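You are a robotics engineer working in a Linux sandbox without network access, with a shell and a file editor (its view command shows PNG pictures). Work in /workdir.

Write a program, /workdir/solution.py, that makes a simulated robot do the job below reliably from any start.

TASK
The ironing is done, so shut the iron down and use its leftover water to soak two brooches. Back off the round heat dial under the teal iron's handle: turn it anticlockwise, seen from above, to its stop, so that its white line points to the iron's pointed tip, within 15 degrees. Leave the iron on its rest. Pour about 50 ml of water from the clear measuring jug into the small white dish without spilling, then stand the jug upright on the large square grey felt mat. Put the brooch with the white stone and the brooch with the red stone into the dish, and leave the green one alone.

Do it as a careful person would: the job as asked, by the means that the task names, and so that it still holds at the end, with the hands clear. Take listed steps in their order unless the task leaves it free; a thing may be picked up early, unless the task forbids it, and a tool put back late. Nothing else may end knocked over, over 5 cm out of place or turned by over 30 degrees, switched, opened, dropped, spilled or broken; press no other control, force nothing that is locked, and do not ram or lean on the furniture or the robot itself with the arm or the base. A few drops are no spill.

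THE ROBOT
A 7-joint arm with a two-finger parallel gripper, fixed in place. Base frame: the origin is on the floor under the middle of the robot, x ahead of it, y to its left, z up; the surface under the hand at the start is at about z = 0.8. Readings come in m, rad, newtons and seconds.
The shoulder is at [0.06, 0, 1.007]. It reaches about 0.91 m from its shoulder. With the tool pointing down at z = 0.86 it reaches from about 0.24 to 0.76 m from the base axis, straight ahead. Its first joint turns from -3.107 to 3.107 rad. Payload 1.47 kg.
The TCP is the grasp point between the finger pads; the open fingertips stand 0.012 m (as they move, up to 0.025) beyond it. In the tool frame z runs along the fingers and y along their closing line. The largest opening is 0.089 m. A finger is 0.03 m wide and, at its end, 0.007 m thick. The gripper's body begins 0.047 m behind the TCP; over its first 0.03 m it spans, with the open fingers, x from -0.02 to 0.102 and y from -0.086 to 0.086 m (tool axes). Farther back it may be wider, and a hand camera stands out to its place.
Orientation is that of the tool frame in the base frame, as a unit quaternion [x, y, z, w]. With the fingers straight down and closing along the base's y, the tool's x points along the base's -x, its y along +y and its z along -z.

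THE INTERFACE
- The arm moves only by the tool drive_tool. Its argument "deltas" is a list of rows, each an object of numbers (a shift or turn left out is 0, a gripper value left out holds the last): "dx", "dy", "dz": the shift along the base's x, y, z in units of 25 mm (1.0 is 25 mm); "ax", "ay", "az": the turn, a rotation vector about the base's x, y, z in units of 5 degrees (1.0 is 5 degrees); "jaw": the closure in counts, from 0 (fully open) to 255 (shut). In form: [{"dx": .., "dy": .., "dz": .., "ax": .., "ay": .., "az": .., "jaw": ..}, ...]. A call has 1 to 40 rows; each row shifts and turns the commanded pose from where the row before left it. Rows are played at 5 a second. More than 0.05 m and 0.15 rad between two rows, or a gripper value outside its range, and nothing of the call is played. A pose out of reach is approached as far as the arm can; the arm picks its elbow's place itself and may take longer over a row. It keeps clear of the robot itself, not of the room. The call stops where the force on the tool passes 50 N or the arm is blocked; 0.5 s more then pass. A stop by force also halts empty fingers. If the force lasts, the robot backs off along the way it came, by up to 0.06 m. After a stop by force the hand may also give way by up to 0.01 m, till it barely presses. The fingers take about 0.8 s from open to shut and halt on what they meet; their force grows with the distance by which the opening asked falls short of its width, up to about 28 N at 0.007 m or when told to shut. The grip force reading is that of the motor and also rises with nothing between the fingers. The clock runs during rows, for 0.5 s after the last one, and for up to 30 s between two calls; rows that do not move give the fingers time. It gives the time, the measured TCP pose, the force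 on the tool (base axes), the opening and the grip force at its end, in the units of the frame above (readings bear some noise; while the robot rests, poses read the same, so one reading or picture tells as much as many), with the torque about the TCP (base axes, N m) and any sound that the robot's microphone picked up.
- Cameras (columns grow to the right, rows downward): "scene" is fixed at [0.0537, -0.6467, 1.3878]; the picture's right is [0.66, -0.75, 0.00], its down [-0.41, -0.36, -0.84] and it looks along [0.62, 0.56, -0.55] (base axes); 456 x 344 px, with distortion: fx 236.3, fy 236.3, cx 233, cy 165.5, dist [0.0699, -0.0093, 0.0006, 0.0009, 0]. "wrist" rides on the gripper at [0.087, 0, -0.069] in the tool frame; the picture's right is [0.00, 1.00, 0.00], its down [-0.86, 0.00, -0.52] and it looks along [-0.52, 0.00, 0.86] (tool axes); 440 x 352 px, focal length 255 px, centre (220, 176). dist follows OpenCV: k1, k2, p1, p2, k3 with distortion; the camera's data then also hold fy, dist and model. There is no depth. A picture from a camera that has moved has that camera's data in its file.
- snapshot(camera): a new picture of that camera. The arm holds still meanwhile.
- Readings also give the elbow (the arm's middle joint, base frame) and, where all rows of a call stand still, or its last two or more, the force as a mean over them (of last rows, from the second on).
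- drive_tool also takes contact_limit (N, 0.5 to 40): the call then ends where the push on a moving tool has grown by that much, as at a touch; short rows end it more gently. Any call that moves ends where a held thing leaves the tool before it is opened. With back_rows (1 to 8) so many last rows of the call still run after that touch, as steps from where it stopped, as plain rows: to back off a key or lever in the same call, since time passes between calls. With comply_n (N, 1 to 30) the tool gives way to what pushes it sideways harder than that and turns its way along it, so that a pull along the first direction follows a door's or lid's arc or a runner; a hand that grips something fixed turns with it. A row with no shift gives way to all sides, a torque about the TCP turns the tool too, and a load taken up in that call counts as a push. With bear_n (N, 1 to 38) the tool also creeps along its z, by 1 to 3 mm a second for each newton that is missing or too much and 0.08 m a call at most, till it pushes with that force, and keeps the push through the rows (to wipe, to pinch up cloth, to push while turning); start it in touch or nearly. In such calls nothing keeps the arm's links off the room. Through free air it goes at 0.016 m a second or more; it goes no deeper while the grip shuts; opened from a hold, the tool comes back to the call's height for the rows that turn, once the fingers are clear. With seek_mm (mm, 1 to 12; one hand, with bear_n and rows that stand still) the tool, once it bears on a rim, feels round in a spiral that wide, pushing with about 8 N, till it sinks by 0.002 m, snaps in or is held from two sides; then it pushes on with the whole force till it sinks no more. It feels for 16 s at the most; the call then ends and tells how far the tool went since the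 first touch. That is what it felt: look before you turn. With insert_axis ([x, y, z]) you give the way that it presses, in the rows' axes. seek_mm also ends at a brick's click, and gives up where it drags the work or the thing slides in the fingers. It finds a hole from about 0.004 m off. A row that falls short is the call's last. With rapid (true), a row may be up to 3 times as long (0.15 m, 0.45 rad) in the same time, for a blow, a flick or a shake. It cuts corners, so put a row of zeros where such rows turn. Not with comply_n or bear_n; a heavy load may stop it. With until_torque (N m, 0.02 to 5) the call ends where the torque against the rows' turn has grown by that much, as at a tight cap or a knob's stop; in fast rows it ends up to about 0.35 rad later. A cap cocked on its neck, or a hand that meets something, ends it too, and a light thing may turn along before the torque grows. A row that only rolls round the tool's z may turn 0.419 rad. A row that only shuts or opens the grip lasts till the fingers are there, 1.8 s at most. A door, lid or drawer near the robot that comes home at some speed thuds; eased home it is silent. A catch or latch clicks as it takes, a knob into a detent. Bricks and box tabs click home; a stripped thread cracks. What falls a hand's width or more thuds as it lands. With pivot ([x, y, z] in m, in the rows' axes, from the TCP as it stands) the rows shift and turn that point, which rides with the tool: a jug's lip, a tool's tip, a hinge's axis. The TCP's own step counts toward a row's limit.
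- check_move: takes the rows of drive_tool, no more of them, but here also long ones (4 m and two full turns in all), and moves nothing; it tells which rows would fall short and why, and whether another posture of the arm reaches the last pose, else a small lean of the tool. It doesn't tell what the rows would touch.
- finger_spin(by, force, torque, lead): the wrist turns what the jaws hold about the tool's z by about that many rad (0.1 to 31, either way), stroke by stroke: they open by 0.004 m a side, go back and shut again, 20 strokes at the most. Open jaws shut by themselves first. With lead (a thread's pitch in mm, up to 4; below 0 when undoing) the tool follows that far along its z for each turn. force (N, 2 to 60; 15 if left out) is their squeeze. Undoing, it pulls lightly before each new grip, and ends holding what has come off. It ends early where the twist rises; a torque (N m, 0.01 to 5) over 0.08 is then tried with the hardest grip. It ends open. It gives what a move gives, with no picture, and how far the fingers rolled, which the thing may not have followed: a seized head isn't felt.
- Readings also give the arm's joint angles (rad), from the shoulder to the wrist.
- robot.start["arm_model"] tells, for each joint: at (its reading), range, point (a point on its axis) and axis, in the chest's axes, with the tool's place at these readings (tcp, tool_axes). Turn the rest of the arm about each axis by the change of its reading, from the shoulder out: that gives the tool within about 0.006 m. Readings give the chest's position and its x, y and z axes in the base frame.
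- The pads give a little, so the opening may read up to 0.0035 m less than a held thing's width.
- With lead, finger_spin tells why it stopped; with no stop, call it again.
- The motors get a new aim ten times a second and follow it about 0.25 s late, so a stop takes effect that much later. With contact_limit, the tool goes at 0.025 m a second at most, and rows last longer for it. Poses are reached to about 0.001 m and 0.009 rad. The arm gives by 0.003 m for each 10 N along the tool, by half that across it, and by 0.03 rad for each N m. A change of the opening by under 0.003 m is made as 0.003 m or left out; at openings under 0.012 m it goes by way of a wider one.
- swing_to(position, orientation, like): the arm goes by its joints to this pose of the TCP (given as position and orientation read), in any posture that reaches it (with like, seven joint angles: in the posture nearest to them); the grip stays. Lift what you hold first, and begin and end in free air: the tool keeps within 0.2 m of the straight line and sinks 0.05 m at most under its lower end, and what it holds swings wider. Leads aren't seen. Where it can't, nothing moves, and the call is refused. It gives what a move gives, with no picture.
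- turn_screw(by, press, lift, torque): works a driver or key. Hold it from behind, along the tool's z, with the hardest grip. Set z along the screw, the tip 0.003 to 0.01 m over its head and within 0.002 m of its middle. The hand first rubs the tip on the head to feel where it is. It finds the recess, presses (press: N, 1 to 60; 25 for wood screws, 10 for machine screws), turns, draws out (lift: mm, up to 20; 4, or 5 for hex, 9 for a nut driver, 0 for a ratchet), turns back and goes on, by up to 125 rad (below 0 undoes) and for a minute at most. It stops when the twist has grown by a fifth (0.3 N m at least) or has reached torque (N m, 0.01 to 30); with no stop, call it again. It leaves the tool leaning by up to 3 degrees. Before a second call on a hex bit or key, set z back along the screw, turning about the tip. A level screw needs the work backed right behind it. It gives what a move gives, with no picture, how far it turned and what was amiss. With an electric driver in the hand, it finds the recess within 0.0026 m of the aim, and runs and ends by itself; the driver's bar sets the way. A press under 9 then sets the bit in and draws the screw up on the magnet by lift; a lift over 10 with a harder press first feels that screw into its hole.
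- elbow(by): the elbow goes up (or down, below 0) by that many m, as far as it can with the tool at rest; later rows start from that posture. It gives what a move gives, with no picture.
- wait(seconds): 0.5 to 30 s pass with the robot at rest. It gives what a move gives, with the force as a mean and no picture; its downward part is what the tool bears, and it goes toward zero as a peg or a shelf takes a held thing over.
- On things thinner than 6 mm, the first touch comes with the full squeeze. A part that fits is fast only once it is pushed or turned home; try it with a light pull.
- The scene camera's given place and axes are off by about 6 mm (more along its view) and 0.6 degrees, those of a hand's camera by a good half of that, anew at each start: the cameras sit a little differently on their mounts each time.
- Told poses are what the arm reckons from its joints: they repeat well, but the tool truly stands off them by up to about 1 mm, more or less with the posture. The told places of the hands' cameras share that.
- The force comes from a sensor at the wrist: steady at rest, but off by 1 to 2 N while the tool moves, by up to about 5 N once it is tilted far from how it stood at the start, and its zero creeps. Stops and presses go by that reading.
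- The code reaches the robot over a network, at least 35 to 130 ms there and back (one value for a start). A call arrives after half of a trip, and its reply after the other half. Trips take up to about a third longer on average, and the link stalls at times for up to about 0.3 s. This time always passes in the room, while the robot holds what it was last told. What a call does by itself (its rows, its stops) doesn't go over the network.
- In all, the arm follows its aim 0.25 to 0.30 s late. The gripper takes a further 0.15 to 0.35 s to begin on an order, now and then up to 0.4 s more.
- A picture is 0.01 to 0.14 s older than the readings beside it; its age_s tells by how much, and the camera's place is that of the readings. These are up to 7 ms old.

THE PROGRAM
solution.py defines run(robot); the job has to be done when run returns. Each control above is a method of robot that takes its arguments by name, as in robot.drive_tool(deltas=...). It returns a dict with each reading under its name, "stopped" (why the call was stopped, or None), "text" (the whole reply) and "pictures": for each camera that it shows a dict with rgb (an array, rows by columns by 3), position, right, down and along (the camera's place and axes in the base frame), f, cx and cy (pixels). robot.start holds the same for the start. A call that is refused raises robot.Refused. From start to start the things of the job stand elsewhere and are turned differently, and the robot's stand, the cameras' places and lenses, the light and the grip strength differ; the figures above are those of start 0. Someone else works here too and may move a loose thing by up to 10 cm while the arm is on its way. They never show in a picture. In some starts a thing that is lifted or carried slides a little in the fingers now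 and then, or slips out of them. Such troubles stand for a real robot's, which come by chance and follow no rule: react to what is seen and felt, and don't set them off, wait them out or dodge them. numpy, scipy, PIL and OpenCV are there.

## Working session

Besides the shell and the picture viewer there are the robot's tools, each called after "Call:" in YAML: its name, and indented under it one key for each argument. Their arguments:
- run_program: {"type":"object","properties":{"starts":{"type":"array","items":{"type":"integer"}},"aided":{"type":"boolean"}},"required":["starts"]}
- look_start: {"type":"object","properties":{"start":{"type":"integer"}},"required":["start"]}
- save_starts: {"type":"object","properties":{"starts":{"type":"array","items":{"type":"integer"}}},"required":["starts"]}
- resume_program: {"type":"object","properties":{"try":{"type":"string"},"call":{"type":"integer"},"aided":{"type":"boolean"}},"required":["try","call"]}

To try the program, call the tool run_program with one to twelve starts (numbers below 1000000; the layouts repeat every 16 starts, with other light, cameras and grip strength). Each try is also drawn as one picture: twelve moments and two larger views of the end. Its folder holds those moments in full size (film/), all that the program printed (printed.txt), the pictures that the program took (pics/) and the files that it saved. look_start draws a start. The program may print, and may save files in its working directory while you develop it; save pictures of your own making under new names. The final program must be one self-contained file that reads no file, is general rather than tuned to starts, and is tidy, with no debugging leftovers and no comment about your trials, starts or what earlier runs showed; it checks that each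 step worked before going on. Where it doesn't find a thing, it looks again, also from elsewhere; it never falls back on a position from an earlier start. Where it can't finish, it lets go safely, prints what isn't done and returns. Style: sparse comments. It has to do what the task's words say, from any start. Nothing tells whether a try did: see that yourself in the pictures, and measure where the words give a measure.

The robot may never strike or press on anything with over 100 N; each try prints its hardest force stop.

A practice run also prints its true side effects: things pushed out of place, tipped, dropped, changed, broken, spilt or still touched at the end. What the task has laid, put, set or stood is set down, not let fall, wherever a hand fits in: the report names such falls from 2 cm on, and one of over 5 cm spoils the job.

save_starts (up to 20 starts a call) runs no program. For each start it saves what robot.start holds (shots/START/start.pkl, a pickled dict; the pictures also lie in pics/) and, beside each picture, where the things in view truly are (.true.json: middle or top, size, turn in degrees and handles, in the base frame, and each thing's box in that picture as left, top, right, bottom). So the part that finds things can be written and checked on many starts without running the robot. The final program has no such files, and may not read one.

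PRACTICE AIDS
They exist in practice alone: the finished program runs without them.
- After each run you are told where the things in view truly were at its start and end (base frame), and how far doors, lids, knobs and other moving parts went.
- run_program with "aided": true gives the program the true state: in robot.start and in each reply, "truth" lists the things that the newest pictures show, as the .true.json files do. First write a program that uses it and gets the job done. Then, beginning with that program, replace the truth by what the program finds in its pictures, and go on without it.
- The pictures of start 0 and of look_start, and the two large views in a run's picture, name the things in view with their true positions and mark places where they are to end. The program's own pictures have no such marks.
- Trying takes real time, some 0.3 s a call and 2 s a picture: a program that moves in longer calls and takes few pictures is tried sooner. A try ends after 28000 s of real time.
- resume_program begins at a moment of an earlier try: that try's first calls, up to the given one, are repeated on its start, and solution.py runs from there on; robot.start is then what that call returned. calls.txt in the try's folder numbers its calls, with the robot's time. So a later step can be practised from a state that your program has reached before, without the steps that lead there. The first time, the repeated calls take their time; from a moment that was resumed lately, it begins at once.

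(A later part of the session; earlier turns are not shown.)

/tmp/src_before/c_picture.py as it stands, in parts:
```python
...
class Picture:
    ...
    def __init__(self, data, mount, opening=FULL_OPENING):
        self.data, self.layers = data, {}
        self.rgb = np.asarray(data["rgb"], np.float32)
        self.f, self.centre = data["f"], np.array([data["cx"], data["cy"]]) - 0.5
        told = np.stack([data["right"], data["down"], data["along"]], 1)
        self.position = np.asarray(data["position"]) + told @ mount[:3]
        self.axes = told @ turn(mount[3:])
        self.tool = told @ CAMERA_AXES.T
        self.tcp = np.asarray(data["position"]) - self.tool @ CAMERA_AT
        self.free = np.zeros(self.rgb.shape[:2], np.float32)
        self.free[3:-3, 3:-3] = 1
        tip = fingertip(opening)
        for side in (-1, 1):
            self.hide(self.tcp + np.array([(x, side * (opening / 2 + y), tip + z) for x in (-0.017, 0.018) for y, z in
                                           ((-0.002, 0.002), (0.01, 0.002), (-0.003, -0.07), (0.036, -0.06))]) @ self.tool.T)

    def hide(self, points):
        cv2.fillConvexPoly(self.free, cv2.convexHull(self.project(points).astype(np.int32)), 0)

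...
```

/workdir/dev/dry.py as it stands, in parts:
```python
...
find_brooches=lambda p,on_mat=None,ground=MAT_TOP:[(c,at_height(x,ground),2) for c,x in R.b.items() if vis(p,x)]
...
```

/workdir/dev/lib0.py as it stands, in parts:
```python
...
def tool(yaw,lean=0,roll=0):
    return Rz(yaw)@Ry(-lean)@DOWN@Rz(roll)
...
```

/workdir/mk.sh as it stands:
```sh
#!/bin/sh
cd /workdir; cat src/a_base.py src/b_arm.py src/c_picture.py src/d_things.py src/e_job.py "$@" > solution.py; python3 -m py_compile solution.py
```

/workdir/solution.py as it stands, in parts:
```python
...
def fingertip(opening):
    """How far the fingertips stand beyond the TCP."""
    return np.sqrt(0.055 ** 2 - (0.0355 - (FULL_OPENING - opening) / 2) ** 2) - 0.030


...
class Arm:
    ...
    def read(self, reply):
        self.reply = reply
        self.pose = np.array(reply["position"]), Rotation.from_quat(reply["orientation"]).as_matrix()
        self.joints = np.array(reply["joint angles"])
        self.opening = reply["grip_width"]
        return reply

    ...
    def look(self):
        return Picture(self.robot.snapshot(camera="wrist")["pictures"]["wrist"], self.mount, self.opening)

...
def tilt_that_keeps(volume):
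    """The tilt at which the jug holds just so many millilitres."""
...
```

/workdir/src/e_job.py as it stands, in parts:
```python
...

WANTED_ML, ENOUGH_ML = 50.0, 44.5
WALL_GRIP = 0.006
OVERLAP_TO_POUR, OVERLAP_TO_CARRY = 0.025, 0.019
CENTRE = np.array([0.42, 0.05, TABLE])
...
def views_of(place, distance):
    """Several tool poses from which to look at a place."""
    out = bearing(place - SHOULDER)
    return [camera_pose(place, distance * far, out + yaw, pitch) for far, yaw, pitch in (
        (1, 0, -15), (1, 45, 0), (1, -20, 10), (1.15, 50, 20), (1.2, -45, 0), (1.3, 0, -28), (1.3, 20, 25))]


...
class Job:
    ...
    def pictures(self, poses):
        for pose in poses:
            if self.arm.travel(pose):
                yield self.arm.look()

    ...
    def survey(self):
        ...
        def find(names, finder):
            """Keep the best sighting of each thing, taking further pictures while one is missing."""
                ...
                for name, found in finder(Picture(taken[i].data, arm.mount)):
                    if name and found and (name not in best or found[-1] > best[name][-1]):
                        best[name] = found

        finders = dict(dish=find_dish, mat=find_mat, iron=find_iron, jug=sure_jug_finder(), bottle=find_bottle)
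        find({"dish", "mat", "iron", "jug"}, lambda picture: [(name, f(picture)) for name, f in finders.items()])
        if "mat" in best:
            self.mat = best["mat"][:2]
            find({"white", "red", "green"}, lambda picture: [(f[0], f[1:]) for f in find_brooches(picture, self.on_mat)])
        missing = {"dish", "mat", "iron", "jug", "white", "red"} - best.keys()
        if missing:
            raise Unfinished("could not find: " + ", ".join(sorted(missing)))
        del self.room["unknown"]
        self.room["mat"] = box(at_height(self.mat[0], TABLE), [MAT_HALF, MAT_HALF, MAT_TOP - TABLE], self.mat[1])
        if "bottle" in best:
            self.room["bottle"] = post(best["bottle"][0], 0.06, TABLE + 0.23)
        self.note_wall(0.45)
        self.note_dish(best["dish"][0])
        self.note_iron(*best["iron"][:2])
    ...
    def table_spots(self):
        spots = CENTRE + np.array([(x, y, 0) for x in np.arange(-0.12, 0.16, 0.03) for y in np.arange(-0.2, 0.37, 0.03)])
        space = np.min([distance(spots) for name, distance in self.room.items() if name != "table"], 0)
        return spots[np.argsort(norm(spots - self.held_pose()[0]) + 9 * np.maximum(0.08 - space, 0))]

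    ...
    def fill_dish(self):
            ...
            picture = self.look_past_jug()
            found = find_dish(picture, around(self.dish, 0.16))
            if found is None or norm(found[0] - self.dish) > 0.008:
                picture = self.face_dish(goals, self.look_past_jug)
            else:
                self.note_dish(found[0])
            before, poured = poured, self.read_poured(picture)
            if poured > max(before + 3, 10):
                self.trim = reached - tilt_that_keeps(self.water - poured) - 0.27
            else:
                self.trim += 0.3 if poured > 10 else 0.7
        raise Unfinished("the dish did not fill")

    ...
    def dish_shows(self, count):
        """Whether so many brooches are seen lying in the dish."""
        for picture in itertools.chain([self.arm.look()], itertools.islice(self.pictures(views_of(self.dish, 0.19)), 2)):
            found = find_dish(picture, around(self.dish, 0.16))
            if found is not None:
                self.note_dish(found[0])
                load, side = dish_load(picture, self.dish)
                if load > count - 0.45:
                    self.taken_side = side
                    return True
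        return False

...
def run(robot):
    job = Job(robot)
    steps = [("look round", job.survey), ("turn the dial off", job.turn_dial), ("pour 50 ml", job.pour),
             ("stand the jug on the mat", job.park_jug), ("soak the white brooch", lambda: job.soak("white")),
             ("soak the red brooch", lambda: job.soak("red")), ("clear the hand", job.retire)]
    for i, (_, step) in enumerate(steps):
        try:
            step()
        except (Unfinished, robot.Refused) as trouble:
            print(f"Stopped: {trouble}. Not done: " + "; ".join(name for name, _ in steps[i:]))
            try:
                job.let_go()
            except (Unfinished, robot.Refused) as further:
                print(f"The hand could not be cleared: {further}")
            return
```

```bash
cd /workdir; python3 - <<'E'
def sub(p,*pairs):
    s=open(p).read()
    for a,b in pairs:
        assert s.count(a)==1,(p,a,s.count(a))
        s=s.replace(a,b)
    open(p,'w').write(s)
sub('src/c_picture.py',('''        tip = fingertip(opening)
        for side in (-1, 1):
            self.hide(self.tcp + np.array([(x, side * (opening / 2 + y), tip + z) for x in (-0.017, 0.018) for y, z in
                                           ((-0.002, 0.002), (0.01, 0.002), (-0.003, -0.07), (0.036, -0.06))]) @ self.tool.T)
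''','''        finger = np.array([(x, opening / 2 + y, fingertip(opening) + z) for x in (-0.017, 0.018)
                           for y, z in ((-0.002, 0.002), (0.01, 0.002), (-0.003, -0.07), (0.036, -0.06))])
        for side in (-1, 1):
            self.hide(self.tcp + (finger * [1, side, 1]) @ self.tool.T)
'''))
sub('src/e_job.py',
('''            find({"white", "red", "green"}, lambda picture: [(f[0], f[1:]) for f in find_brooches(picture, self.on_mat)])
''','''            find({"white", "red", "green"},
                 lambda picture: [(f[0], f[1:]) for f in find_brooches(picture, self.on_mat)])
'''),
('''        spots = CENTRE + np.array([(x, y, 0) for x in np.arange(-0.12, 0.16, 0.03) for y in np.arange(-0.2, 0.37, 0.03)])
''','''        spots = CENTRE + list(itertools.product(np.arange(-0.12, 0.16, 0.03), np.arange(-0.2, 0.37, 0.03), [0]))
'''),
('''        for picture in itertools.chain([self.arm.look()], itertools.islice(self.pictures(views_of(self.dish, 0.19)), 2)):
''','''        further = itertools.islice(self.pictures(views_of(self.dish, 0.19)), 2)
        for picture in itertools.chain([self.arm.look()], further):
'''),
('''WANTED_ML, ENOUGH_ML = 50.0, 44.5
''','''WANTED_ML, ENOUGH_ML = 50.0, 44.5
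TOP_UP_MARGIN = 0.27  # degrees of tilt held back, since too much water cannot be undone
'''),
('''tilt_that_keeps(self.water - poured) - 0.27''','''tilt_that_keeps(self.water - poured) - TOP_UP_MARGIN'''),
('''        except (Unfinished, robot.Refused) as trouble:''','''        except Exception as trouble:'''),
('''            except (Unfinished, robot.Refused) as further:''','''            except Exception as further:'''),
)
E
./mk.sh; awk 'length>120' solution.py; OMP_NUM_THREADS=1 timeout 550 python3 dev/dry.py "range(16)" 2>&1 | tail -20 | cut -c1-200
```

```text
start 11
   hold -140 lean 10 cam az -82 marks seen 0.62
   spout 30 look [0.3773 0.2673 0.842 ] foot [0.2868 0.1226 0.842 ]
   mark 180 dish 46 jug [-0.15   -0.09   -0.0014] b [0.015, 0.015, 0.529] maxh 0.045 calls 114 rows 962 2s
start 12
   hold -140 lean 3 cam az -85 marks seen 0.46
   spout 80 look [0.2547 0.332  0.842 ] foot [0.2737 0.0944 0.842 ]
   mark 180 dish 46 jug [-0.15   -0.09   -0.0014] b [0.015, 0.015, 0.608] maxh 0.045 calls 122 rows 962 2s
start 13
   hold -140 lean 3 cam az -85 marks seen 0.46
   spout 70 look [0.2782 0.0475 0.842 ] foot [ 0.3018 -0.1214  0.842 ]
   mark 180 dish 46 jug [-0.15   -0.12   -0.0014] b [0.015, 0.015, 0.422] maxh 0.045 calls 111 rows 916 2s
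start 14
   hold 140 lean 3 cam az 85 marks seen 0.8
   spout 0 look [0.436 0.207 0.842] foot [0.2853 0.287  0.842 ]
   mark 180 dish 46 jug [-0.15   -0.09   -0.0014] b [0.015, 0.015, 0.656] maxh 0.045 calls 142 rows 932 3s
start 15
   hold -140 lean 3 cam az -85 marks seen 0.46
   spout 30 look [0.4223 0.2973 0.842 ] foot [0.3318 0.1526 0.842 ]
   mark 180 dish 46 jug [-0.15   -0.09   -0.0014] b [0.015, 0.015, 0.6] maxh 0.045 calls 138 rows 904 2s
```

Call:
run_program:
  starts: [112,113,114,115,116,117,118,119,120,121,122,123]

```text
start 112: the program ran to its end; ended at 337 s after 171 calls; force stops 0; side effects: none; picture: runs/024_start112/film.png
truly, at the start (base frame, m): iron heat dial middle [0.665, 0.24, 0.885], turned to 170.0 degrees (shut 0.0, open 270.0); measuring jug middle [0.613, 0.455, 0.872], turned -93.0 degrees; trinket dish middle [0.268, -0.125, 0.812], turned 97.0 degrees; pressing mat top [0.743, -0.16, 0.811], turned -90.0 degrees; hijab brooch middle [0.713, 0.04, 0.817], turned -90.0 degrees; hijab brooch middle [0.543, 0.06, 0.817], turned -90.0 degrees; iron middle [0.65, 0.24, 0.882], turned 0.0 degrees
truly, at the end (base frame, m): iron heat dial middle [0.665, 0.24, 0.885], turned to 0.2 degrees (shut 0.0, open 270.0); measuring jug middle [0.595, -0.233, 0.884], turned 93.0 degrees; trinket dish middle [0.268, -0.125, 0.812], turned 98.0 degrees; pressing mat top [0.743, -0.16, 0.811], turned -90.0 degrees; iron middle [0.65, 0.239, 0.882], turned 0.0 degrees
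truly, parts that move: iron heat dial turns from 0 (shut) to 270 (open) degrees: 170 at the start, 0 to 170.1 on the way, 0.2 at the end; water spray trigger turns from 0 (shut) to 20 (open) degrees: -0 at the start, -0 to -0 on the way, -0 at the end; middle table drawer slides from 0 (shut) to 300 (open) mm: 0 at the start, 0 to 0 on the way, 0 at the end; left table drawer slides from 0 (shut) to 300 (open) mm: 0 at the start, 0 to 0 on the way, 0 at the end

start 113: the program ran to its end; ended at 285 s after 144 calls; force stops 0; side effects: none; picture: runs/024_start113/film.png
truly, at the start (base frame, m): iron heat dial middle [0.665, 0.29, 0.885], turned to 170.0 degrees (shut 0.0, open 270.0); measuring jug middle [0.589, 0.497, 0.872], turned -30.0 degrees; trinket dish middle [0.262, 0.321, 0.812], turned 173.0 degrees; pressing mat top [0.717, -0.097, 0.811], turned -90.0 degrees; hijab brooch middle [0.687, 0.103, 0.817], turned -90.0 degrees; hijab brooch middle [0.517, 0.123, 0.817], turned -90.0 degrees; pressing mat middle [0.717, -0.097, 0.806], turned -90.0 degrees; hijab brooch middle [0.747, -0.157, 0.817], turned -90.0 degrees
truly, at the end (base frame, m): iron heat dial middle [0.665, 0.289, 0.885], turned to 0.7 degrees (shut 0.0, open 270.0); measuring jug middle [0.563, -0.2, 0.884], turned -113.0 degrees; trinket dish middle [0.263, 0.321, 0.812], turned 172.0 degrees; pressing mat top [0.717, -0.097, 0.811], turned -90.0 degrees
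truly, parts that move: iron heat dial turns from 0 (shut) to 270 (open) degrees: 170 at the start, -0 to 170.5 on the way, 0.7 at the end; water spray trigger turns from 0 (shut) to 20 (open) degrees: -0 at the start, -0 to -0 on the way, -0 at the end; left table drawer slides from 0 (shut) to 300 (open) mm: 0 at the start, 0 to 0 on the way, 0 at the end

start 114: the program ran to its end; ended at 290 s after 143 calls; force stops 0; side effects: none; picture: runs/024_start114/film.png
truly, at the start (base frame, m): iron heat dial middle [0.665, 0.29, 0.885], turned to 170.0 degrees (shut 0.0, open 270.0); measuring jug middle [0.557, 0.487, 0.872], turned -48.0 degrees; trinket dish middle [0.347, 0.315, 0.812], turned -156.0 degrees; pressing mat top [0.681, -0.11, 0.811], turned -90.0 degrees; hijab brooch middle [0.651, 0.09, 0.817], turned -90.0 degrees; hijab brooch middle [0.481, 0.11, 0.817], turned -90.0 degrees; iron middle [0.65, 0.29, 0.882], turned 0.0 degrees; iron rest middle [0.65, 0.29, 0.803], turned -90.0 degrees; left table drawer middle [0.388, 0.212, 0.676], slid to 0.0 (shut 0.0, open 0.3)
truly, at the end (base frame, m): iron heat dial middle [0.664, 0.289, 0.885], turned to 0.5 degrees (shut 0.0, open 270.0); measuring jug middle [0.522, -0.2, 0.884], turned -179.0 degrees; trinket dish middle [0.348, 0.315, 0.812], turned -157.0 degrees; pressing mat top [0.681, -0.11, 0.811], turned -90.0 degrees
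truly, parts that move: iron heat dial turns from 0 (shut) to 270 (open) degrees: 170 at the start, 0 to 170.6 on the way, 0.5 at the end; left table drawer slides from 0 (shut) to 300 (open) mm: 0 at the start, 0 to 0 on the way, 0 at the end; water spray trigger turns from 0 (shut) to 20 (open) degrees: -0 at the start, -0 to -0 on the way, -0 at the end; middle table drawer slides from 0 (shut) to 300 (open) mm: 0 at the start, 0 to 0 on the way, 0 at the end

start 115: the program ran to its end; ended at 272 s after 143 calls; force stops 0; side effects: none; picture: runs/024_start115/film.png
truly, at the start (base frame, m): iron heat dial middle [0.665, 0.19, 0.885], turned to 170.0 degrees (shut 0.0, open 270.0); measuring jug middle [0.562, 0.376, 0.872], turned -167.0 degrees; trinket dish middle [0.297, -0.014, 0.812], turned 147.0 degrees; pressing mat top [0.692, -0.21, 0.811], turned -90.0 degrees; hijab brooch middle [0.662, -0.01, 0.817], turned -90.0 degrees; hijab brooch middle [0.492, 0.01, 0.817], turned -90.0 degrees; pressing mat middle [0.692, -0.21, 0.806], turned -90.0 degrees
truly, at the end (base frame, m): iron heat dial middle [0.663, 0.189, 0.885], turned to 0.6 degrees (shut 0.0, open 270.0); measuring jug middle [0.538, -0.314, 0.884], turned -109.0 degrees; trinket dish middle [0.297, -0.014, 0.812], turned 147.0 degrees; pressing mat top [0.692, -0.21, 0.811], turned -90.0 degrees; iron middle [0.648, 0.189, 0.882], turned 0.0 degrees; iron rest middle [0.649, 0.19, 0.803], turned -90.0 degrees
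truly, parts that move: iron heat dial turns from 0 (shut) to 270 (open) degrees: 170 at the start, 0 to 170.4 on the way, 0.6 at the end; water spray trigger turns from 0 (shut) to 20 (open) degrees: -0 at the start, -0 to -0 on the way, -0 at the end

start 116: the program ran to its end; ended at 352 s after 188 calls; force stops 0; side effects: none; picture: runs/024_start116/film.png
truly, at the start (base frame, m): iron heat dial middle [0.665, 0.24, 0.885], turned to 170.0 degrees (shut 0.0, open 270.0); measuring jug middle [0.63, 0.432, 0.872], turned -91.0 degrees; trinket dish middle [0.44, 0.2, 0.812], turned 92.0 degrees; pressing mat top [0.692, -0.16, 0.811], turned -90.0 degrees; hijab brooch middle [0.662, 0.04, 0.817], turned -90.0 degrees; hijab brooch middle [0.492, 0.06, 0.817], turned -90.0 degrees; iron middle [0.65, 0.24, 0.882], turned 0.0 degrees; iron rest middle [0.65, 0.24, 0.803], turned -90.0 degrees; left table drawer middle [0.388, 0.162, 0.676], slid to 0.0 (shut 0.0, open 0.3)
truly, at the end (base frame, m): iron heat dial middle [0.663, 0.24, 0.885], turned to 0.7 degrees (shut 0.0, open 270.0); measuring jug middle [0.526, -0.249, 0.884], turned 173.0 degrees; trinket dish middle [0.44, 0.2, 0.812], turned 92.0 degrees; pressing mat top [0.692, -0.16, 0.811], turned -90.0 degrees; iron middle [0.648, 0.24, 0.882], turned 0.0 degrees
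truly, parts that move: iron heat dial turns from 0 (shut) to 270 (open) degrees: 170 at the start, -0 to 170.5 on the way, 0.7 at the end; left table drawer slides from 0 (shut) to 300 (open) mm: 0 at the start, 0 to 0 on the way, 0 at the end; water spray trigger turns from 0 (shut) to 20 (open) degrees: -0 at the start, -0 to -0 on the way, -0 at the end; middle table drawer slides from 0 (shut) to 300 (open) mm: 0 at the start, 0 to 0 on the way, 0 at the end

start 117: the program ran to its end; ended at 285 s after 140 calls; force stops 0; side effects: none; picture: runs/024_start117/film.png
truly, at the start (base frame, m): iron heat dial middle [0.665, 0.24, 0.885], turned to 170.0 degrees (shut 0.0, open 270.0); measuring jug middle [0.613, 0.42, 0.872], turned -81.0 degrees; trinket dish middle [0.266, 0.257, 0.812], turned -125.0 degrees; pressing mat top [0.735, -0.16, 0.811], turned -90.0 degrees; hijab brooch middle [0.705, 0.04, 0.817], turned -90.0 degrees; hijab brooch middle [0.535, 0.06, 0.817], turned -90.0 degrees; iron middle [0.65, 0.24, 0.882], turned 0.0 degrees; iron rest middle [0.65, 0.24, 0.803], turned -90.0 degrees
truly, at the end (base frame, m): iron heat dial middle [0.663, 0.24, 0.885], turned to 0.7 degrees (shut 0.0, open 270.0); measuring jug middle [0.579, -0.262, 0.884], turned -123.0 degrees; trinket dish middle [0.267, 0.257, 0.812], turned -127.0 degrees; pressing mat top [0.735, -0.16, 0.811], turned -90.0 degrees; iron middle [0.648, 0.24, 0.882], turned 0.0 degrees
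truly, parts that move: iron heat dial turns from 0 (shut) to 270 (open) degrees: 170 at the start, 0 to 170.1 on the way, 0.7 at the end; water spray trigger turns from 0 (shut) to 20 (open) degrees: -0 at the start, -0 to -0 on the way, -0 at the end; left table drawer slides from 0 (shut) to 300 (open) mm: 0 at the start, 0 to 0 on the way, 0 at the end

start 118: the program ran to its end; ended at 311 s after 156 calls; force stops 0; side effects: none; picture: runs/024_start118/film.png
truly, at the start (base frame, m): iron heat dial middle [0.665, 0.24, 0.885], turned to 170.0 degrees (shut 0.0, open 270.0); measuring jug middle [0.659, 0.402, 0.872], turned -3.0 degrees; trinket dish middle [0.254, 0.297, 0.812], turned -76.0 degrees; pressing mat top [0.717, -0.125, 0.811], turned -90.0 degrees; hijab brooch middle [0.687, 0.075, 0.817], turned -90.0 degrees; hijab brooch middle [0.517, 0.095, 0.817], turned -90.0 degrees
truly, at the end (base frame, m): iron heat dial middle [0.662, 0.24, 0.885], turned to 0.3 degrees (shut 0.0, open 270.0); measuring jug middle [0.57, -0.223, 0.884], turned -82.0 degrees; trinket dish middle [0.254, 0.297, 0.812], turned -76.0 degrees; pressing mat top [0.717, -0.125, 0.811], turned -90.0 degrees; hijab brooch middle [0.517, 0.095, 0.817], turned -90.0 degrees; iron middle [0.647, 0.24, 0.882], turned 0.0 degrees
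truly, parts that move: iron heat dial turns from 0 (shut) to 270 (open) degrees: 170 at the start, 0 to 170.8 on the way, 0.3 at the end; water spray trigger turns from 0 (shut) to 20 (open) degrees: -0 at the start, -0 to -0 on the way, -0 at the end; left table drawer slides from 0 (shut) to 300 (open) mm: 0 at the start, 0 to 0 on the way, 0 at the end; middle table drawer slides from 0 (shut) to 300 (open) mm: 0 at the start, 0 to 0 on the way, 0 at the end
Stopped: could not find the jug. Not done: stand the jug on the mat; soak the white brooch; soak the red brooch; clear the hand

start 119: the program ran to its end; ended at 328 s after 165 calls; force stops 0; side effects: none; picture: runs/024_start119/film.png
truly, at the start (base frame, m): iron heat dial middle [0.665, 0.24, 0.885], turned to 170.0 degrees (shut 0.0, open 270.0); measuring jug middle [0.458, 0.443, 0.872], turned -141.0 degrees; trinket dish middle [0.257, 0.109, 0.812], turned -173.0 degrees; pressing mat top [0.717, -0.126, 0.811], turned -90.0 degrees; hijab brooch middle [0.687, 0.074, 0.817], turned -90.0 degrees; hijab brooch middle [0.517, 0.094, 0.817], turned -90.0 degrees; iron middle [0.65, 0.24, 0.882], turned 0.0 degrees; iron rest middle [0.65, 0.24, 0.803], turned -90.0 degrees
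truly, at the end (base frame, m): iron heat dial middle [0.664, 0.239, 0.885], turned to 0.5 degrees (shut 0.0, open 270.0); measuring jug middle [0.567, -0.233, 0.884], turned -99.0 degrees; trinket dish middle [0.257, 0.109, 0.812], turned -174.0 degrees; pressing mat top [0.717, -0.126, 0.811], turned -90.0 degrees; iron middle [0.649, 0.239, 0.882], turned 0.0 degrees
truly, parts that move: iron heat dial turns from 0 (shut) to 270 (open) degrees: 170 at the start, 0 to 170.1 on the way, 0.5 at the end; water spray trigger turns from 0 (shut) to 20 (open) degrees: -0 at the start, -0 to -0 on the way, -0 at the end

start 120: the program ran to its end; ended at 297 s after 148 calls; force stops 0; side effects: none; picture: runs/024_start120/film.png
truly, at the start (base frame, m): iron heat dial middle [0.665, 0.24, 0.885], turned to 170.0 degrees (shut 0.0, open 270.0); measuring jug middle [0.48, 0.451, 0.872], turned 1.0 degrees; trinket dish middle [0.318, -0.079, 0.812], turned -115.0 degrees; pressing mat top [0.717, -0.127, 0.811], turned -90.0 degrees; hijab brooch middle [0.687, 0.073, 0.817], turned -90.0 degrees; hijab brooch middle [0.517, 0.093, 0.817], turned -90.0 degrees
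truly, at the end (base frame, m): iron heat dial middle [0.664, 0.24, 0.885], turned to 0.7 degrees (shut 0.0, open 270.0); measuring jug middle [0.572, -0.234, 0.884], turned 89.0 degrees; trinket dish middle [0.319, -0.078, 0.812], turned -112.0 degrees; pressing mat top [0.717, -0.127, 0.811], turned -90.0 degrees; iron middle [0.649, 0.239, 0.882], turned 0.0 degrees
truly, parts that move: iron heat dial turns from 0 (shut) to 270 (open) degrees: 170 at the start, 0 to 170.2 on the way, 0.7 at the end; water spray trigger turns from 0 (shut) to 20 (open) degrees: -0 at the start, -0 to -0 on the way, -0 at the end; left table drawer slides from 0 (shut) to 300 (open) mm: 0 at the start, 0 to 0 on the way, 0 at the end; middle table drawer slides from 0 (shut) to 300 (open) mm: 0 at the start, 0 to 0 on the way, 0 at the end

start 121: the program ran to its end; ended at 312 s after 165 calls; force stops 0; side effects: none; picture: runs/024_start121/film.png
truly, at the start (base frame, m): iron heat dial middle [0.665, 0.29, 0.885], turned to 170.0 degrees (shut 0.0, open 270.0); measuring jug middle [0.656, 0.488, 0.872], turned 163.0 degrees; trinket dish middle [0.276, 0.296, 0.812], turned -132.0 degrees; pressing mat top [0.696, -0.11, 0.811], turned -90.0 degrees; hijab brooch middle [0.666, 0.09, 0.817], turned -90.0 degrees; hijab brooch middle [0.496, 0.11, 0.817], turned -90.0 degrees; iron middle [0.65, 0.29, 0.882], turned 0.0 degrees; iron rest middle [0.65, 0.29, 0.803], turned -90.0 degrees; left table drawer middle [0.388, 0.212, 0.676], slid to 0.0 (shut 0.0, open 0.3); water spray trigger middle [0.789, 0.51, 0.98], turned to -0.0 degrees (shut 0.0, open 20.0)
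truly, at the end (base frame, m): iron heat dial middle [0.664, 0.29, 0.885], turned to 0.6 degrees (shut 0.0, open 270.0); measuring jug middle [0.545, -0.213, 0.884], turned -102.0 degrees; trinket dish middle [0.276, 0.297, 0.812], turned -131.0 degrees; pressing mat top [0.696, -0.11, 0.811], turned -90.0 degrees
truly, parts that move: iron heat dial turns from 0 (shut) to 270 (open) degrees: 170 at the start, 0.4 to 170.1 on the way, 0.6 at the end; left table drawer slides from 0 (shut) to 300 (open) mm: 0 at the start, 0 to 0 on the way, 0 at the end; water spray trigger turns from 0 (shut) to 20 (open) degrees: -0 at the start, -0 to -0 on the way, -0 at the end; middle table drawer slides from 0 (shut) to 300 (open) mm: 0 at the start, 0 to 0 on the way, 0 at the end

start 122: the program ran to its end; ended at 359 s after 177 calls; force stops 0; side effects: none; picture: runs/024_start122/film.png
truly, at the start (base frame, m): iron heat dial middle [0.665, 0.24, 0.885], turned to 170.0 degrees (shut 0.0, open 270.0); measuring jug middle [0.558, 0.443, 0.872], turned -136.0 degrees; trinket dish middle [0.259, 0.211, 0.812], turned -103.0 degrees; pressing mat top [0.682, -0.16, 0.811], turned -90.0 degrees; hijab brooch middle [0.652, 0.04, 0.817], turned -90.0 degrees; hijab brooch middle [0.482, 0.06, 0.817], turned -90.0 degrees
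truly, at the end (base frame, m): iron heat dial middle [0.664, 0.24, 0.885], turned to 0.4 degrees (shut 0.0, open 270.0); measuring jug middle [0.527, -0.267, 0.884], turned -99.0 degrees; trinket dish middle [0.26, 0.212, 0.812], turned -102.0 degrees; pressing mat top [0.682, -0.16, 0.811], turned -90.0 degrees; iron middle [0.649, 0.24, 0.882], turned 0.0 degrees
truly, parts that move: iron heat dial turns from 0 (shut) to 270 (open) degrees: 170 at the start, 0 to 170.1 on the way, 0.4 at the end; water spray trigger turns from 0 (shut) to 20 (open) degrees: -0 at the start, -0 to -0 on the way, -0 at the end; middle table drawer slides from 0 (shut) to 300 (open) mm: 0 at the start, 0 to 0 on the way, 0 at the end

start 123: the program ran to its end; ended at 339 s after 171 calls; force stops 0; side effects: none; picture: runs/024_start123/film.png
truly, at the start (base frame, m): iron heat dial middle [0.665, 0.24, 0.885], turned to 170.0 degrees (shut 0.0, open 270.0); measuring jug middle [0.55, 0.431, 0.872], turned 74.0 degrees; trinket dish middle [0.348, 0.158, 0.812], turned 23.0 degrees; pressing mat top [0.717, -0.13, 0.811], turned -90.0 degrees; hijab brooch middle [0.687, 0.07, 0.817], turned -90.0 degrees; hijab brooch middle [0.517, 0.09, 0.817], turned -90.0 degrees
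truly, at the end (base frame, m): iron heat dial middle [0.664, 0.24, 0.885], turned to 0.6 degrees (shut 0.0, open 270.0); measuring jug middle [0.557, -0.23, 0.884], turned -149.0 degrees; trinket dish middle [0.348, 0.159, 0.812], turned 24.0 degrees; pressing mat top [0.717, -0.13, 0.811], turned -90.0 degrees; iron middle [0.649, 0.24, 0.882], turned 0.0 degrees
truly, parts that move: iron heat dial turns from 0 (shut) to 270 (open) degrees: 170 at the start, 0 to 170.2 on the way, 0.6 at the end; water spray trigger turns from 0 (shut) to 20 (open) degrees: -0 at the start, -0 to -0 on the way, -0 at the end
```

```bash
cd /workdir && ls runs | tail -15 && cat runs/024_start118/printed.txt && tail -15 runs/024_start118/calls.txt && ls runs/024_start118/pics | tail -20
```

```text
021_start85
022_start87
023_start85
024_start112
024_start113
024_start114
024_start115
024_start116
024_start117
024_start118
024_start119
024_start120
024_start121
024_start122
024_start123
Stopped: could not find the jug. Not done: stand the jug on the mat; soak the white brooch; soak the red brooch; clear the hand
142 288.6 s swing_to
143 288.6 s snapshot
144 292.5 s swing_to
145 292.6 s snapshot
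146 295.4 s swing_to
147 295.5 s snapshot
148 298.4 s swing_to
149 298.4 s snapshot
150 301.1 s swing_to
151 301.2 s snapshot
152 303.8 s swing_to
153 303.9 s snapshot
154 306.6 s drive_tool
155 309.6 s drive_tool
156 311.3 s swing_to
167_wrist.json
167_wrist.png
169_wrist.json
169_wrist.png
171_wrist.json
171_wrist.png
174_wrist.json
174_wrist.png
176_wrist.json
176_wrist.png
178_wrist.json
178_wrist.png
180_wrist.json
180_wrist.png
182_wrist.json
182_wrist.png
185_wrist.json
185_wrist.png
187_wrist.json
187_wrist.png
```

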